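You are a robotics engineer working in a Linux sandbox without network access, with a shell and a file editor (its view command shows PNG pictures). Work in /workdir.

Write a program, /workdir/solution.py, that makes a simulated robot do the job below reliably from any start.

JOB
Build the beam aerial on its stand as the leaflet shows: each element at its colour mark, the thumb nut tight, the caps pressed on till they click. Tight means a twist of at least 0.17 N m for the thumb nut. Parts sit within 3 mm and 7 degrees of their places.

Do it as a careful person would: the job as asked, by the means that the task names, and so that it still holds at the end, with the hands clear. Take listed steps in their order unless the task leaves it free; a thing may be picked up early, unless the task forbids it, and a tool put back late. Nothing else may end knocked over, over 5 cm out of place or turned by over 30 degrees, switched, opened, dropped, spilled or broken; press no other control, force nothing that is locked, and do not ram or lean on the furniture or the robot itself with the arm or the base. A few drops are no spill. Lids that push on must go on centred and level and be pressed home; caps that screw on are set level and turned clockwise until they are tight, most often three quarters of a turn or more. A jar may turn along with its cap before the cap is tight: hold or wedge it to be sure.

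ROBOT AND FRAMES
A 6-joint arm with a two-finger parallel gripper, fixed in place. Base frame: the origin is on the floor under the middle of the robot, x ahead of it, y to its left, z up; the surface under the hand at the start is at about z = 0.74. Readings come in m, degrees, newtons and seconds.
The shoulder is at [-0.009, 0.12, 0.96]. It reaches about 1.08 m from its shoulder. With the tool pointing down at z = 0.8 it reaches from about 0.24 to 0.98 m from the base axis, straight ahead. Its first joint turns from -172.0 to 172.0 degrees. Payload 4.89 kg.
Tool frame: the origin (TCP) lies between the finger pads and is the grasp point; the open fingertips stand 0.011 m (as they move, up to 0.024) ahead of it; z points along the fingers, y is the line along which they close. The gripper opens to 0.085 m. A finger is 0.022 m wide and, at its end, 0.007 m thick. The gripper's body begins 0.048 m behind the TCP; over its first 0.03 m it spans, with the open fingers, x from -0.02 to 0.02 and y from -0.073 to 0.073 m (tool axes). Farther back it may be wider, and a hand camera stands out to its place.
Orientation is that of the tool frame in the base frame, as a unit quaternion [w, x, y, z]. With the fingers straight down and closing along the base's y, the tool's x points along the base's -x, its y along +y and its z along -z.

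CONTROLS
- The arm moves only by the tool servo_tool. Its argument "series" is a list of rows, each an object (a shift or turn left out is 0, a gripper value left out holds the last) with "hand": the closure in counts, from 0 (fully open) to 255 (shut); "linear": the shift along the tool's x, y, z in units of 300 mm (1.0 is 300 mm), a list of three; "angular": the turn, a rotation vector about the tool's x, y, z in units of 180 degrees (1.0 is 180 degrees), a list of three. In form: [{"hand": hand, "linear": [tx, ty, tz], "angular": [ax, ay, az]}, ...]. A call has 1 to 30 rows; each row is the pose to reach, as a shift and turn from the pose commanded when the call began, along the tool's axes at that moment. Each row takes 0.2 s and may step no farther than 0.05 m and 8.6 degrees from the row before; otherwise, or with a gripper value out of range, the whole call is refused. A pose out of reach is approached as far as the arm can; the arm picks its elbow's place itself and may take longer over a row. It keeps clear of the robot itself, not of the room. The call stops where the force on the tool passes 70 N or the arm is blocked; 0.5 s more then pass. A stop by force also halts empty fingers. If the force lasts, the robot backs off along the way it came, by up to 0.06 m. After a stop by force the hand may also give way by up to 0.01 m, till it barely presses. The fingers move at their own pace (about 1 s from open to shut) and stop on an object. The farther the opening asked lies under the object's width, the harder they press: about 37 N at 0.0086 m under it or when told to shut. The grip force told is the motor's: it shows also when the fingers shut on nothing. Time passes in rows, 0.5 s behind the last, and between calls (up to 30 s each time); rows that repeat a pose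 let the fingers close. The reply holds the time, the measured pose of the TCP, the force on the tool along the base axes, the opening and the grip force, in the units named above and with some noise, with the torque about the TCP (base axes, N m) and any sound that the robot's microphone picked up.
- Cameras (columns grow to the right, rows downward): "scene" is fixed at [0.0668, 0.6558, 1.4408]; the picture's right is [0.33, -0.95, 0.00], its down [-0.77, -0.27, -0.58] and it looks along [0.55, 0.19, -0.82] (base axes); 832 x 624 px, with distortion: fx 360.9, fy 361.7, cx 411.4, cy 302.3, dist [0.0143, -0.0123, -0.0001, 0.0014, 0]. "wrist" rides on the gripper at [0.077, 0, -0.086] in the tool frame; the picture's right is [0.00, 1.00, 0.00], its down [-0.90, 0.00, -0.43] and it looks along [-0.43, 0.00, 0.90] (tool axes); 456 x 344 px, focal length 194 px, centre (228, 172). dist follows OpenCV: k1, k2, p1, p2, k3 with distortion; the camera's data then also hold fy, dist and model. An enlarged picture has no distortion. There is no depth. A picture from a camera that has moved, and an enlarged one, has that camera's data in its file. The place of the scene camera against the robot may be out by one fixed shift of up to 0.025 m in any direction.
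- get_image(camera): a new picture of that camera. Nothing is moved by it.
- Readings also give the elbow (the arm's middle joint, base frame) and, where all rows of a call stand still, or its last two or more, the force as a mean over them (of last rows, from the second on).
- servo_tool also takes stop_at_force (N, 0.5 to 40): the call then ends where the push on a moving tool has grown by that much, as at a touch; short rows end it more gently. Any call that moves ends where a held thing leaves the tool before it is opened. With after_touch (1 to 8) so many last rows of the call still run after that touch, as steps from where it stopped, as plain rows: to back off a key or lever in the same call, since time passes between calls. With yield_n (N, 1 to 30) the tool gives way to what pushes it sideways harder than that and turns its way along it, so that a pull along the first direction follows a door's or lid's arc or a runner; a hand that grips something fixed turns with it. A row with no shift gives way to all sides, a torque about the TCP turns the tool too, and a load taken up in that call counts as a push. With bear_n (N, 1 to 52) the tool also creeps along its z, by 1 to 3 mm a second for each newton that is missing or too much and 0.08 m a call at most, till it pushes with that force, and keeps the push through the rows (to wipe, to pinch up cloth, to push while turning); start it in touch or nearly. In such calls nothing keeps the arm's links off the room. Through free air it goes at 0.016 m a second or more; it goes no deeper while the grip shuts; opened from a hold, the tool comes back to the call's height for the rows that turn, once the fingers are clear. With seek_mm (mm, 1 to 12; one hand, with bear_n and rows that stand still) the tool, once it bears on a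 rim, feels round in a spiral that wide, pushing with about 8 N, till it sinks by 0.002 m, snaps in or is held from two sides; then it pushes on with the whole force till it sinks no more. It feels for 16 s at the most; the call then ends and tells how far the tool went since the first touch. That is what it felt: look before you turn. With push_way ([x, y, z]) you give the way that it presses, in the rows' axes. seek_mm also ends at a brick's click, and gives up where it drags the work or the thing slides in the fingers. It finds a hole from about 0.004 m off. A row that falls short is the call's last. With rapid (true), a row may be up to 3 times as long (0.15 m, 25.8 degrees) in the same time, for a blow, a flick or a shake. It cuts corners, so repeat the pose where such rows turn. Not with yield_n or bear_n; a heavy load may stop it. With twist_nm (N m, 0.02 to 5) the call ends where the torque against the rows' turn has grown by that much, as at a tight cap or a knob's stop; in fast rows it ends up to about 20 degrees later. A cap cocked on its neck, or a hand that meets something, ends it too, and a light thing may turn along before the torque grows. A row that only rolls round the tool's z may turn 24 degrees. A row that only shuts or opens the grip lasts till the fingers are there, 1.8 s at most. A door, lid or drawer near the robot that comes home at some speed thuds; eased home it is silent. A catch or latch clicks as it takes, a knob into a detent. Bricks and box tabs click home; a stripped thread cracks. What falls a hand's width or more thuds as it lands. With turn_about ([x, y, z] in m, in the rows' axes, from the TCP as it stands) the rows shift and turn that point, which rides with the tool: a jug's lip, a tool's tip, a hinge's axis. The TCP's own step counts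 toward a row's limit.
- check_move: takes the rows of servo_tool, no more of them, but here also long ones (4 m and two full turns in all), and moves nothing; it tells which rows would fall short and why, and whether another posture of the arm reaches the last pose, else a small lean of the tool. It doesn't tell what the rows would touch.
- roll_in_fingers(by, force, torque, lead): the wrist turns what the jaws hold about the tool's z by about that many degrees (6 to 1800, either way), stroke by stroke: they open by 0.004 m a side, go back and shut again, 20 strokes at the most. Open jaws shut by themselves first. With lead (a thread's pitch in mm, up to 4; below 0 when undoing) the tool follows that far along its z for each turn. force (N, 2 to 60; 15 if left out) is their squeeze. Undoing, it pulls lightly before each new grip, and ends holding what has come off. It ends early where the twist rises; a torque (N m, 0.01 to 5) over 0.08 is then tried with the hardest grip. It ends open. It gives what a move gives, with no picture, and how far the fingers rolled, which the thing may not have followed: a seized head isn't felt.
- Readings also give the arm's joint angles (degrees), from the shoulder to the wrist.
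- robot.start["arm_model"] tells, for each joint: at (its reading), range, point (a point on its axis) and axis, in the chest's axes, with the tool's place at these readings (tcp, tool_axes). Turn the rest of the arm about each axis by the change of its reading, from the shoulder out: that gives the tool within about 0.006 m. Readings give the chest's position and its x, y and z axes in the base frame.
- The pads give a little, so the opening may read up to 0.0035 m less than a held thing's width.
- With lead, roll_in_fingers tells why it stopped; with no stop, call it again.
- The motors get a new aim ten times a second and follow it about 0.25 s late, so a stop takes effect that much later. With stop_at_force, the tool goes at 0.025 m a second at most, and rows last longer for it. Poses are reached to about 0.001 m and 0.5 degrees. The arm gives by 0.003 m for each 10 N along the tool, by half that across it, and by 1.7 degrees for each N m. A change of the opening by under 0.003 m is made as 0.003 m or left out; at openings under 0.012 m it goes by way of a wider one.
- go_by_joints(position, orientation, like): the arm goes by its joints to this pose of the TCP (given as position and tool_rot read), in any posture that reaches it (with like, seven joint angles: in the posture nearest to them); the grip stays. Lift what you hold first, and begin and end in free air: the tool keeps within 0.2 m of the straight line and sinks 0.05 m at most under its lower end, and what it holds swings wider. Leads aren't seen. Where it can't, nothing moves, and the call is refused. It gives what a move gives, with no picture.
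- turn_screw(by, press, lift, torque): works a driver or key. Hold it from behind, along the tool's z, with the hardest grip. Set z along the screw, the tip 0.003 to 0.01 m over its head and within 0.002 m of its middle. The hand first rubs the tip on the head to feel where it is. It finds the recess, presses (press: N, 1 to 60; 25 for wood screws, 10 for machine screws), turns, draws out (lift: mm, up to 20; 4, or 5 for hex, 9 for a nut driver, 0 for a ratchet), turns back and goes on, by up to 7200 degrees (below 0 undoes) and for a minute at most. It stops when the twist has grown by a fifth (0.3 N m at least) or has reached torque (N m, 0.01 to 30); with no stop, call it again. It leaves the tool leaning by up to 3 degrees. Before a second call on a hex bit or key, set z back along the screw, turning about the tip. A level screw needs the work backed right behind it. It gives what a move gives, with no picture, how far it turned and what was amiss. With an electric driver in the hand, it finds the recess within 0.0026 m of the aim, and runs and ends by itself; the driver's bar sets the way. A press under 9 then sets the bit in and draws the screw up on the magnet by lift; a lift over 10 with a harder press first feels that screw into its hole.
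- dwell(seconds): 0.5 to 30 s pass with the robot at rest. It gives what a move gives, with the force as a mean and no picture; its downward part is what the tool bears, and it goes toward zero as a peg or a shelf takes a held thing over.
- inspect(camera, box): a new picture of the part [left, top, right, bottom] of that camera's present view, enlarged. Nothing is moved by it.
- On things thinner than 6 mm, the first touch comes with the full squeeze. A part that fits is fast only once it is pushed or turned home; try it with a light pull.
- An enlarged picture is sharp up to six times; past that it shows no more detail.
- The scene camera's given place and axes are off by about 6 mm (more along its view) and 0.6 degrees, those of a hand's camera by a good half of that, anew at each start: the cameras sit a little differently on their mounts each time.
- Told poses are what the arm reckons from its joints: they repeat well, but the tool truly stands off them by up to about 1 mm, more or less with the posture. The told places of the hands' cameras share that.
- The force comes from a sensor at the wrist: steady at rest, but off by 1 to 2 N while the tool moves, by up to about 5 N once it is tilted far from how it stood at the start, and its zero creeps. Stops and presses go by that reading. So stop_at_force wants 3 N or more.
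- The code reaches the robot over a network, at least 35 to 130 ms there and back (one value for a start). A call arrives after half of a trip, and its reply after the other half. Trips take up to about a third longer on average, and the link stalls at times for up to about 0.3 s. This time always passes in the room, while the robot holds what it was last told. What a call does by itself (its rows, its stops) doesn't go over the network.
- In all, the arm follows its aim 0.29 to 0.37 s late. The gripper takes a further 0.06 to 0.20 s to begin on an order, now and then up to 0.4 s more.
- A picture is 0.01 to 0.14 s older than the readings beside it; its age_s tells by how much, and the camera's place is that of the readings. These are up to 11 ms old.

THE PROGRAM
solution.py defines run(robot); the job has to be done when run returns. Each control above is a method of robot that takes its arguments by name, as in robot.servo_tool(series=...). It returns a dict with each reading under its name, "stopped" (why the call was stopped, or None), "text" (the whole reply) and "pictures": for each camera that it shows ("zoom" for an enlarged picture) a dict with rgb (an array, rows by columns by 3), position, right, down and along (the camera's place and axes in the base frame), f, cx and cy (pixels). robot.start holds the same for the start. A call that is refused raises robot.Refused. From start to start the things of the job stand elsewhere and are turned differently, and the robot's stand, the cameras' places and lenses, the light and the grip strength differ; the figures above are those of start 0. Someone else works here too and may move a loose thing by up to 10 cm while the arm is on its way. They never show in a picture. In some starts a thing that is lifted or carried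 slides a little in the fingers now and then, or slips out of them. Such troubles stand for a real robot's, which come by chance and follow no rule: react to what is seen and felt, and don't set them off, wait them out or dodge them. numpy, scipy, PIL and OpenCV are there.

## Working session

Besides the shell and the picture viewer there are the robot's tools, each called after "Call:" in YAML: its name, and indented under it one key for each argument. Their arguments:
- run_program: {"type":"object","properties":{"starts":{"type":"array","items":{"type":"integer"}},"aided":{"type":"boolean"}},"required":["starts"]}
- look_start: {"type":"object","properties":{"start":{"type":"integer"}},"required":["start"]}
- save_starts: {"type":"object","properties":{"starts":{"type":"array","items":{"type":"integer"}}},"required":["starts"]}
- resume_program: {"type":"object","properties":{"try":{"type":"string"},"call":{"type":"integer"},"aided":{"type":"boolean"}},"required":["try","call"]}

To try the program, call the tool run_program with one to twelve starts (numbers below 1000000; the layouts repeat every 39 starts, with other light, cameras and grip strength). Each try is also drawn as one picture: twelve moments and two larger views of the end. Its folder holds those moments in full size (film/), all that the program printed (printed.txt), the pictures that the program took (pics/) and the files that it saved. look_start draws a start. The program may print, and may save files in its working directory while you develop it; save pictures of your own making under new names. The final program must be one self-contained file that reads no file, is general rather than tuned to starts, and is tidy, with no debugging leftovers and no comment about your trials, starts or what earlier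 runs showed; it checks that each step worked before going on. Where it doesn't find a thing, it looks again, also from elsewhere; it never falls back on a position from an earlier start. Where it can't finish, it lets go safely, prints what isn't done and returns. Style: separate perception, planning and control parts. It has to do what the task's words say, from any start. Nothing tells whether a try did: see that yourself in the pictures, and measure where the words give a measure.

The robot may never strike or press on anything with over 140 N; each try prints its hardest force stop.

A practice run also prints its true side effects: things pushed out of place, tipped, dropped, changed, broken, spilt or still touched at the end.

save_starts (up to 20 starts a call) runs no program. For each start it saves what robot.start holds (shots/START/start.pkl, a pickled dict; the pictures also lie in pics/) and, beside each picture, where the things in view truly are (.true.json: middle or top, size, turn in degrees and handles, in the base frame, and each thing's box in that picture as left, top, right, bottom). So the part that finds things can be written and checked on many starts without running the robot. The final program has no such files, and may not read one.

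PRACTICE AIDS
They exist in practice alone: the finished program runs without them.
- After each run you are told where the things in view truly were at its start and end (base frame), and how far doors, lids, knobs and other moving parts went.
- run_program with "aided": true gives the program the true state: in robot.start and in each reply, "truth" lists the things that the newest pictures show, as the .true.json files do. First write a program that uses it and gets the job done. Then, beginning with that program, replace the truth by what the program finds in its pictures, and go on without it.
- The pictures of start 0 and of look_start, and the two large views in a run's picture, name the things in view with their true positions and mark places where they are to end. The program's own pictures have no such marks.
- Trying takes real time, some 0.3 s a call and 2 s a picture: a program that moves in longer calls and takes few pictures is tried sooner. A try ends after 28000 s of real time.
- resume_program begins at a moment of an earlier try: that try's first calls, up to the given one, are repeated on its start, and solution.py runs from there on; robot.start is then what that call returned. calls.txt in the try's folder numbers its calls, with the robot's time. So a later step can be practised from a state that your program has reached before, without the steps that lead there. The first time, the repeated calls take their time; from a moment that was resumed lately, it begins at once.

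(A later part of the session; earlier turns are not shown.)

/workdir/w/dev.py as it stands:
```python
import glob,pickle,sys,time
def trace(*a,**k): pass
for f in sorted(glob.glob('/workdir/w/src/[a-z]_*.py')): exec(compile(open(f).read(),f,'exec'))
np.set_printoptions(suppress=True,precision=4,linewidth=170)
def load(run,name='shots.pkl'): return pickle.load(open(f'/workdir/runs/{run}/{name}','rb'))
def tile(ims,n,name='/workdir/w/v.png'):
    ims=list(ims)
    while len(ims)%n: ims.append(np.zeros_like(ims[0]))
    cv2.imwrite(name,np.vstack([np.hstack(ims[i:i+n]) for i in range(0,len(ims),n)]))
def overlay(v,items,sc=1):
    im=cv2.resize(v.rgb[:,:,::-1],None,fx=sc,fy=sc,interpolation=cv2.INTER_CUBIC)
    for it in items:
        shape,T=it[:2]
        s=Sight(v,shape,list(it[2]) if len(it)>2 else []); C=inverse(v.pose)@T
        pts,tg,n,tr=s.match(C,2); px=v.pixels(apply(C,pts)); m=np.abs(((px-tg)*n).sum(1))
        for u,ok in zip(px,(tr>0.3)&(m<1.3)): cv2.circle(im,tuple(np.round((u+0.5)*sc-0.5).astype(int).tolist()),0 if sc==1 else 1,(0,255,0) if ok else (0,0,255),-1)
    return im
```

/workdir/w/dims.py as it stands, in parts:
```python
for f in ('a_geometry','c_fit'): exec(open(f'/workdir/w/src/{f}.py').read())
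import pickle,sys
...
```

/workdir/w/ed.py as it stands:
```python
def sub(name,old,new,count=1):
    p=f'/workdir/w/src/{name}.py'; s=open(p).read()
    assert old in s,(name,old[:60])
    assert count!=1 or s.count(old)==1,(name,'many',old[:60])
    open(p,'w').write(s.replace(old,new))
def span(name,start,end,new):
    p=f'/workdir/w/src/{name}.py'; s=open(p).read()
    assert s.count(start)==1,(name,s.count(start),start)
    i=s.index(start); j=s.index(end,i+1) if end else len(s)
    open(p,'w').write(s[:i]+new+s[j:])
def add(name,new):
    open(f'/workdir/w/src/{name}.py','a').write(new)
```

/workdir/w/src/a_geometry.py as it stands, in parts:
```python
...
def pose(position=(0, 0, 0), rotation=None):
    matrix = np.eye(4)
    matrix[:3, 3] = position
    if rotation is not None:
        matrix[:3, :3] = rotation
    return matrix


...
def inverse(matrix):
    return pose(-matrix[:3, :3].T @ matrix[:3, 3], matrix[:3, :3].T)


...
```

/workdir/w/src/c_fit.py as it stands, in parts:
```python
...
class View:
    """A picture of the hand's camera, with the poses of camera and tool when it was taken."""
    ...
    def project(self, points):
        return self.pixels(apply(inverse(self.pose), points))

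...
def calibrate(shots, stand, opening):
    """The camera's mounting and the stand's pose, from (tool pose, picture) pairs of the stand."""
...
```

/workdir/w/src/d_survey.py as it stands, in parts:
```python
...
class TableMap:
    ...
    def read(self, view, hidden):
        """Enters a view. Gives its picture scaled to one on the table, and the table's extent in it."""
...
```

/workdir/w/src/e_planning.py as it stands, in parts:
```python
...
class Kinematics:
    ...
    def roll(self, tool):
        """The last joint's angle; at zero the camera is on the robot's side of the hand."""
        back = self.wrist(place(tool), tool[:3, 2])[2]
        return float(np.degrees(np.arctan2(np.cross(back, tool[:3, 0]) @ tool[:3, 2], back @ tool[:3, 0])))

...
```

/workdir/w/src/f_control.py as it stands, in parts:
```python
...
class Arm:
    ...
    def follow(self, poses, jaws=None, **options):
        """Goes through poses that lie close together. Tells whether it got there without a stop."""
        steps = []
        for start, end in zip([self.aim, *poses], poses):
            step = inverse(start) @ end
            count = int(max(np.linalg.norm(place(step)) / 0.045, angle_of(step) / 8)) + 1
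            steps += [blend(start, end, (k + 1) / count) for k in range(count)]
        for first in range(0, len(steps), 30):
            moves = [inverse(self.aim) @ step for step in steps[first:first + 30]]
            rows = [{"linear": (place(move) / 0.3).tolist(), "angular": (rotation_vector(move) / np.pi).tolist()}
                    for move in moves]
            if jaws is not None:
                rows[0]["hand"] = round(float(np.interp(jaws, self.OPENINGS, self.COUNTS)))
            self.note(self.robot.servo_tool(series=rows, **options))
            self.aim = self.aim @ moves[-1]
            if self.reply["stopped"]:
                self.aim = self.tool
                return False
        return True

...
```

```bash
cd /workdir; python - <<'EOF'
exec(open('/workdir/w/ed.py').read())
sub('a_geometry','    return pose(-matrix[:3, :3].T @ matrix[:3, 3], matrix[:3, :3].T)','    return np.linalg.inv(matrix)')
sub('f_control','            self.aim = self.aim @ moves[-1]\n','            self.aim = steps[first:first + 30][-1]\n')
EOF
cat >> w/dev.py <<'EOF'
def session(run):
    c=load(run,'calls.pkl'); sc=load(run,'scene.pkl'); tool=None; shots=[]; op={}; n=0
    for i,(name,kw,r) in enumerate(c):
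        if 'position' in r: tool=pose(r['position'],Rotation.from_quat(np.roll(r['tool_rot'],-1)).as_matrix()); o=r['opening']
        op[i]=o
        if name=='get_image': n+=1
        if name=='inspect' and n==2 and c[i-1][0]=='servo_tool': shots.append((tool,r['pictures']['zoom']))
    m,stand,s=calibrate(shots,sc['stand'],0.085)
    def view(i): return View(list(c[i][2]['pictures'].values())[-1] if c[i][0]!='inspect' else c[i][2]['pictures']['zoom'],m,op[i])
    return c,sc,view
def truth(c,i,name): return [t for t in c[i][2].get('truth',[]) if name in t['name']]
EOF
cat > w/t11.py <<'EOF'
exec(open('/workdir/w/dev.py').read())
ims=[]
for run in ('011_start39','011_start78'):
    c,sc,view=session(run)
    ids=[i for i in range(80,125) if c[i][0]=='inspect' and view(i).focal>700 and np.linalg.norm(view(i).project(np.array(truth(c,i,'nut')[0]['centre']))-(228,172))<60]
    print(ids)
    for i in ids: ims.append(cv2.resize(view(i).rgb[40:304,96:360,::-1],None,fx=2,fy=2,interpolation=cv2.INTER_CUBIC))
tile(ims,4)
EOF
python w/t11.py
```

```text
Traceback (most recent call last):
  File "/workdir/w/t11.py", line 4, in <module>
    c,sc,view=session(run)
              ~~~~~~~^^^^^
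  File "<string>", line 25, in session
  File "/workdir/w/src/c_fit.py", line 221, in calibrate
    turned = Rotation.from_matrix(tools[:, :3, :3].transpose(0, 2, 1) @ told[:, :3, :3]).mean().as_matrix()
                                  ~~~~~^^^^^^^^^^^
IndexError: too many indices for array: array is 1-dimensional, but 3 were indexed
```

View /workdir/w/v.png

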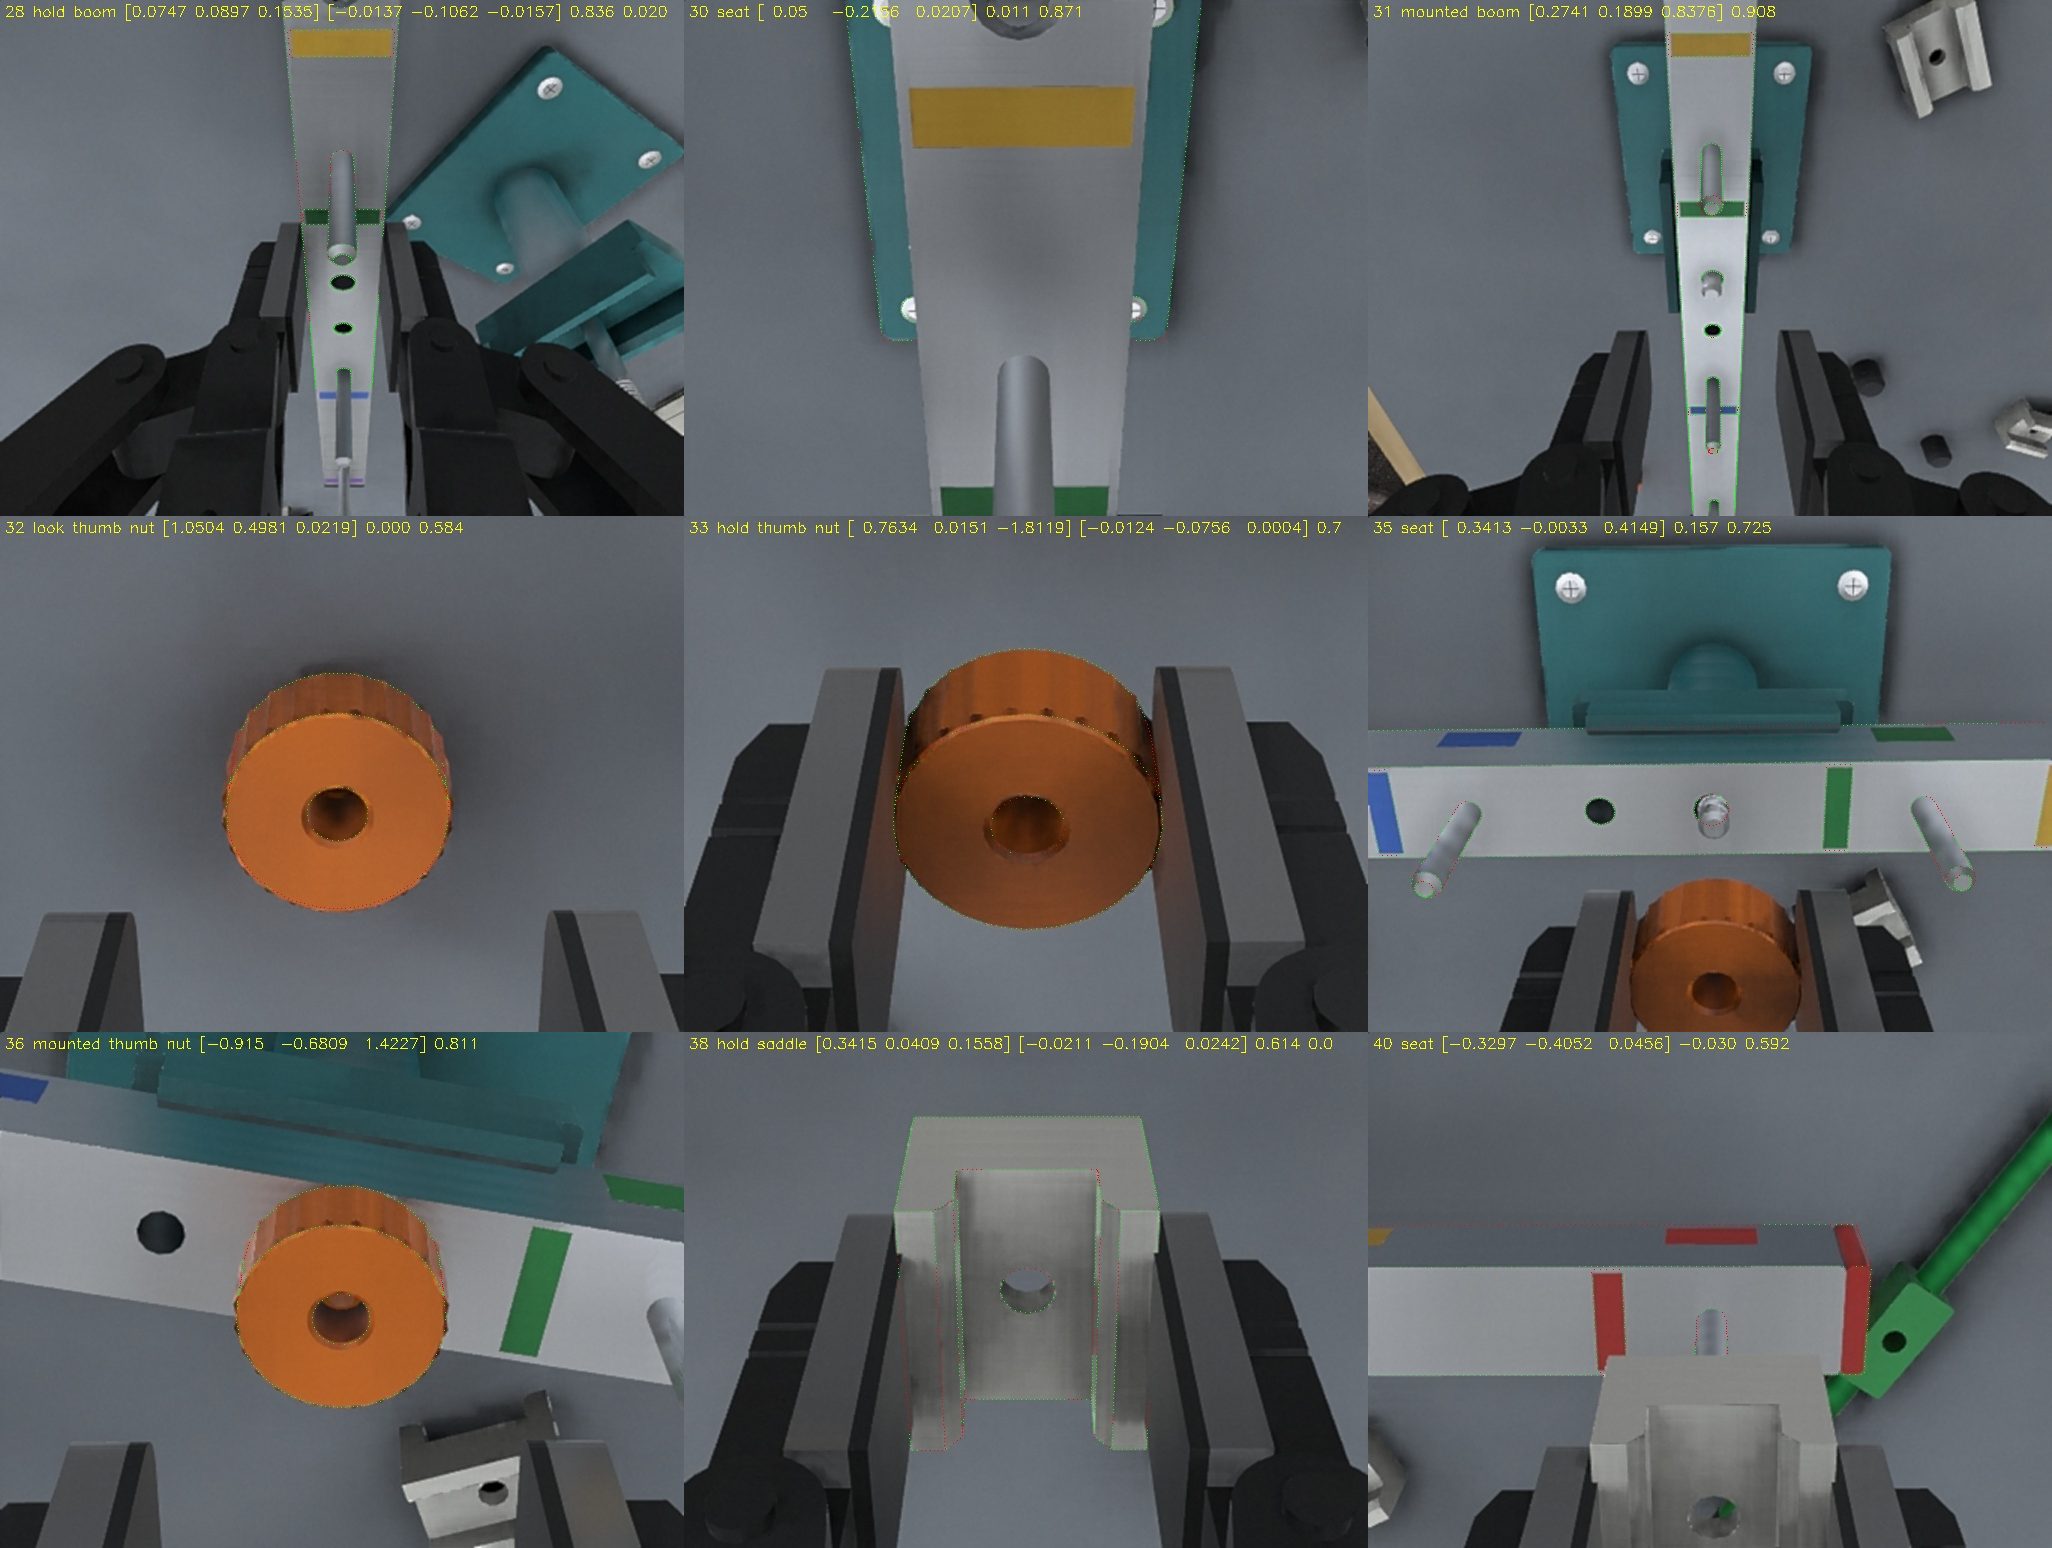

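```bash
cd /workdir; ls; ls w w/src; wc -l w/src/*.py; cat w/build.sh; ls runs | tail -20
```

```text
__pycache__
pics
runs
shots
solution.py
start0
w
w:
allth.pkl
base.py
build.sh
calls.py
corr.pkl
dev.py
dims.py
ed.py
fit0.py
hooks.py
lay.png
lay.py
m0.png
m16.png
m24.png
m32.png
m8.png
mont.py
o1.png
o2.png
ortho.py
showshots.py
src
stand.pkl
t1.py
t10.py
t11.py
t2.py
t3.py
t4.py
t5.py
t6.py
t7.py
t8.py
t9.py
tt.py
v.png
v2.png

w/src:
a_geometry.py
b_parts.py
c_fit.py
d_survey.py
e_planning.py
f_control.py
g_job.py
  186 w/src/a_geometry.py
  110 w/src/b_parts.py
  267 w/src/c_fit.py
  260 w/src/d_survey.py
  278 w/src/e_planning.py
   77 w/src/f_control.py
  229 w/src/g_job.py
 1407 total
#!/bin/sh
cd /workdir; cat w/src/[a-z]_*.py w/hooks.py $1 > solution.py; python -m py_compile solution.py && wc -l solution.py
003_start0
004_start0
005_start5
006_start5
007_start0
007_start39
007_start78
008_start1
008_start15
008_start22
008_start3
009_start1
009_start22
010_start0
011_start2
011_start39
011_start78
```

```bash
cd /workdir; cat w/src/a_geometry.py w/src/b_parts.py
```

```text
import functools
import itertools
from dataclasses import dataclass, field, replace

import cv2
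import numpy as np
from scipy import ndimage
from scipy.optimize import least_squares, linear_sum_assignment
from scipy.spatial import ConvexHull
from scipy.spatial.transform import Rotation

MM = 1e-3
X, Y, Z = np.eye(3)


# =============================================================================
# Geometry: poses are 4 x 4 matrices, lengths metres, angles degrees
# =============================================================================

def pose(position=(0, 0, 0), rotation=None):
    matrix = np.eye(4)
    matrix[:3, 3] = position
    if rotation is not None:
        matrix[:3, :3] = rotation
    return matrix


def shift(x=0.0, y=0.0, z=0.0):
    return pose((x, y, z))


def turn(axis, degrees):
    return pose(rotation=Rotation.from_rotvec(np.radians(degrees) * np.asarray(axis, float)).as_matrix())


def screw(six):
    """The pose of a shift (three values) and a rotation vector (three, in radians)."""
    return pose(six[:3], cv2.Rodrigues(np.asarray(six[3:6], float))[0])


def inverse(matrix):
    return np.linalg.inv(matrix)


def apply(matrix, points):
    return np.asarray(points, float) @ matrix[:3, :3].T + matrix[:3, 3]


def place(matrix):
    return matrix[:3, 3].copy()


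def rotation_vector(matrix):
    return Rotation.from_matrix(matrix[:3, :3]).as_rotvec()


def angle_of(matrix):
    return float(np.degrees(np.linalg.norm(rotation_vector(matrix))))


def unit(vector):
    vector = np.asarray(vector, float)
    return vector / np.maximum(np.linalg.norm(vector, axis=-1, keepdims=True), 1e-12)


def bearing(vector):
    return float(np.degrees(np.arctan2(vector[1], vector[0])))


def heading(degrees):
    return np.array([np.cos(np.radians(degrees)), np.sin(np.radians(degrees)), 0.0])


def wrap(degrees, period=360.0):
    return (degrees + period / 2) % period - period / 2


def flat_distance(a, b):
    return float(np.hypot(a[0] - b[0], a[1] - b[1]))


def blend(start, end, fraction):
    """The pose that lies this far along the straight way between two poses."""
    step = inverse(start) @ end
    return start @ screw(fraction * np.r_[place(step), rotation_vector(step)])


class Solid:
    """A convex body, given by its corners in millimetres."""

    def __init__(self, corners):
        self.corners = np.asarray(corners, float) * MM
        hull = ConvexHull(self.corners)
        self.planes = np.unique(np.round(hull.equations, 7), axis=0)
        self.ridges = []
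        for i, triangle in enumerate(hull.simplices):
            for k, j in enumerate(hull.neighbors[i]):
                first, second = hull.equations[i, :3], hull.equations[j, :3]
                if j > i and first @ second < 0.99999:
                    self.ridges.append((*self.corners[np.delete(triangle, k)], first, second))

    def distance(self, points):
        """How far points lie outside (never overrated); below zero inside."""
        return (points @ self.planes[:, :3].T + self.planes[:, 3]).max(axis=-1)

    def hides(self, points, eye):
        """Which points are out of sight from the eye because of this body."""
        height = points @ self.planes[:, :3].T + self.planes[:, 3] + 0.03 * MM
        rate = (eye - points) @ self.planes[:, :3].T
        rate[np.abs(rate) < 1e-12] = 1e-12
        crossing = -height / rate
        enter = np.where(rate < 0, crossing, 0.0).max(axis=1)
        leave = np.where(rate > 0, crossing, 1.0).min(axis=1)
        return np.maximum(enter, 0.0) < np.minimum(leave, 1.0)


def block(xs, ys, zs):
    return Solid(list(itertools.product(xs, ys, zs)))


def prism(axis, span, outline):
    """An outline in the two other axes, drawn out along this axis (0, 1 or 2)."""
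    return Solid([np.insert(np.array(corner, float), axis, end) for corner in outline for end in span])


def circle(radius, centre, axis=2, sides=32):
    angles = np.arange(sides) * 2 * np.pi / sides
    return np.insert(radius * np.c_[np.cos(angles), np.sin(angles)], axis, 0.0, axis=1) + centre


def lathe(profile, centre=(0, 0, 0), axis=2, sides=32):
    """A round body from pairs of radius and place along its axis."""
    return Solid(np.vstack([circle(radius, centre + along * np.eye(3)[axis], axis, sides)
                            for radius, along in profile]))


class Shape:
    """Convex bodies and outlines drawn on them (holes, marks), with points along all their edges."""

    def __init__(self, solids, outlines=(), spacing=0.8):
        self.solids = list(solids)
        corners = np.vstack([solid.corners for solid in self.solids])
        self.low, self.high = corners.min(axis=0), corners.max(axis=0)
        ridges = [ridge + (False,) for solid in self.solids for ridge in solid.ridges]
        for outline, normal in outlines:
            outline = np.asarray(outline, float) * MM
            ridges += [(a, b, normal, normal, True) for a, b in zip(outline, np.roll(outline, -1, axis=0))]
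        rows = []
        for a, b, first, second, drawn in ridges:
            count = max(1, round(np.linalg.norm(b - a) / (spacing * MM)))
            along = (np.arange(count)[:, None] + 0.5) / count
            rows.append(np.c_[a + along * (b - a), np.tile(np.r_[unit(b - a), first, second, drawn], (count, 1))])
        rows = np.vstack(rows)
        points, tangents, first, second, drawn = np.split(rows, [3, 6, 9, 12], axis=1)
        drawn = drawn[:, 0] > 0
        sharp = drawn | ((first * second).sum(axis=1) < np.cos(np.radians(25)))
        filled = self._filled_share(points, tangents, first)
        keep = (filled < 0.95) & (drawn | ~sharp | (np.abs(filled - 0.5) > 0.045))
        self.points, self.tangents, self.sharp = points[keep], tangents[keep], sharp[keep]
        self.first, self.second = first[keep], second[keep]

    def _filled_share(self, points, tangents, normals):
        """How much of a small ring round each edge point is material: a half on a mere seam."""
        angles = (np.arange(36) + 0.37)[:, None, None] * np.pi / 18
        ring = points + 0.05 * MM * (np.cos(angles) * normals + np.sin(angles) * np.cross(tangents, normals))
        inside = np.zeros(ring.shape[:2], bool)
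        for solid in self.solids:
            near = solid.distance(points) < 0.1 * MM
            inside[:, near] |= solid.distance(ring[:, near]) < 0
        return inside.mean(axis=0)

    def distance(self, points):
        return np.min([solid.distance(points) for solid in self.solids], axis=0)

    def hides(self, points, eye):
        return np.any([solid.hides(points, eye) for solid in self.solids], axis=0)

    def seen_from(self, eye):
        """Indices of the edge points that show from the eye: creases that face it, and outlines."""
        sight = unit(eye - self.points)
        first, second = (sight * self.first).sum(axis=1), (sight * self.second).sum(axis=1)
        index = np.flatnonzero(np.where(self.sharp, np.maximum(first, second) > 0.03, first * second < 0))
        return index[~self.hides(self.points[index], eye)]

    def box_corners(self):
        return np.array(list(itertools.product(*zip(self.low, self.high))))


# =============================================================================
# The kit and the hand: shapes in millimetres, each about its hole, underside at zero
# =============================================================================

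SIDES = (1, -1)
PINS = (-150, -85, -42, 48, 135)
BOOM_SEAT, BOOM_TOP, STUD_TOP, PIN_TOP = 64, 84, 92, 112    # heights over the table
SADDLE_SEAT, ELEMENT_SEAT, CAP_SEAT = 76, 88, 102
MARK = (14.5, 19.5)                                         # a colour mark's span, from its pin
HUES = {"red": 0, "gold": 43, "green": 135, "blue": 220, "purple": 278, "orange": 20, "teal": 185}
ELEMENT_LENGTHS = {"red": 172, "gold": 163, "green": 153, "blue": 147, "purple": 141}


def peg(radius, foot, top, x=0.0):
    return lathe([(radius, foot), (radius, top - 1.3), (radius - 1, top)], (x, 0, 0), sides=20)


def hole(radius, height, x=0.0, y=0.0, normal=Z):
    return circle(radius, (x, y, height)), normal


LOCATING_PIN = Shape([peg(2.45, BOOM_SEAT, 73, 22)], spacing=0.3)
STAND = Shape(
    [block((-48, 48), (-38, 38), (0, 6)), lathe([(12.5, 6), (12.5, 56)]), block((-30, 30), (-15.4, 15.4), (56, 64)),
     peg(3, BOOM_SEAT, STUD_TOP), *LOCATING_PIN.solids]
    + [prism(0, (-26, 26), [(s * 10.4, 64), (s * 15.4, 64), (s * 15.4, 72), (s * 12.2, 72), (s * 10.4, 70)])
       for s in SIDES],
    [hole(4, 6.3, a * 38, b * 28) for a in SIDES for b in SIDES], spacing=1.2)

LEAFLET = Shape([block((-211, 211), (0, 303), (-2, 0))], spacing=6.0)   # x along its lower edge
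LEAFLET_FOOT = Shape([block((-211, 211), (0, 195), (0, 2))], spacing=20.0)
LEAFLET_SLOPE = turn(X, 60)


@dataclass(frozen=True)
class Grip:
    """Where the pads take a part (millimetres, in the part's frame)."""
    width: float
    along: float            # where on the part's x they close
    across: float           # bearing of the line along which they close
    floor: float            # height of their lowest corner


@dataclass(eq=False)
class Kind:
    """A sort of part. `twins` are the turns about its hole that leave it looking the same."""
    name: str
    colour: str
    shape: Shape
    grips: list
    twins: tuple
    drop: float = 0.0       # it may be let go this far over its seat


ROUND = tuple(range(0, 360, 15))

BOOM = Kind("boom", "white", Shape(
    [block((-176, 162), (-10, 10), (0, 20))] + [peg(2.5, 20, 48, x) for x in PINS],
    [hole(3.4, 20), hole(2.9, 20, 22)]
    + [([(x + MARK[a], b * 9.5, 20) for a, b in ((0, 1), (1, 1), (1, -1), (0, -1))], Z) for x in PINS], spacing=1.0),
    [Grip(20, x, across, 9.5) for x in (-7, -60, 70) for across in (90, 270)], (0,), 2 * MM)

NUT = Kind("thumb nut", "orange", Shape(
    [lathe([(7, 0), (7, 4.1)]), lathe([(11.8, 4.1), (11.8, 14.6)])],
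    [hole(3.24, 14.6), hole(3.24, 0, normal=-Z)], spacing=0.5),
    [Grip(23, 0, 90, 3.5)], ROUND)

SADDLE = Kind("saddle", "white", Shape(
    [block((-13, 13), (-15.5, 15.5), (8, 12))]
    + [prism(0, (-13, 13), [(s * 10.4, 8), (s * 15.5, 8), (s * 15.5, 0), (s * 12, 0), (s * 10.4, 1.9)]) for s in SIDES]
    + [prism(1, (-15.5, 15.5), [(s * 7.4, 12), (s * 13, 12), (s * 13, 20), (s * 9.2, 20), (s * 7.4, 18)]) for s in SIDES],
    [hole(3, 12), hole(3, 8, normal=-Z)], spacing=0.5),
    [Grip(31, 0, 90, 4), Grip(26, 0, 0, 9.5)], (0, 180), 2 * MM)

ELEMENTS = {colour: Kind(f"{colour} element", colour, Shape(
    [block((-7, 7), (-15, 15), (0, 14)), lathe([(3.8, -length / 2), (3.8, length / 2)], (0, 0, 7), axis=1)],
    [hole(3, 14)], spacing=0.7),
    [Grip(14, 0, 0, 5)], (0, 180), 6 * MM) for colour, length in ELEMENT_LENGTHS.items()}

CAP = Kind("cap", "black", Shape([lathe([(8.5, 0), (8.5, 13.75), (6.5, 16.4)])], spacing=0.5),
           [Grip(17, 0, 90, 3.5)], ROUND)

KIT = {BOOM: 1, **{kind: 1 for kind in ELEMENTS.values()}, NUT: 1, SADDLE: 5, CAP: 5}


@dataclass(eq=False)
class Part:
    kind: Kind
    pose: np.ndarray
    mounted: bool = False
    in_hand: np.ndarray = None      # while it is held, its pose in the tool's frame


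def fingertips(opening):
    """How far the fingertips stand ahead of the tool's origin at this opening (millimetres)."""
    return np.sqrt(57.5 ** 2 - (opening / 2 - 5.7) ** 2) - 33.5


@functools.lru_cache(maxsize=None)
def fingers(opening):
    tip, inner = fingertips(opening), opening / 2
    pieces = [(11, 0, 6.6, 37.5, 0), (7.5, 6.6, 13.5, 38, 6), (14, 0, 32, 58, 37)]
    return [block((-half, half), (s * (inner + near), s * (inner + far)), (tip - top, tip - end))
            for half, near, far, top, end in pieces for s in SIDES]


HAND_BODY = [block((-20, 20), (-73, 73), (-100, -48)), block((-20, 20), (-45, 45), (-48, -36)),
             block((-40, 40), (-40, 40), (-290, -78)), block((-55, 99), (-15, 15), (-122, -81))]
```

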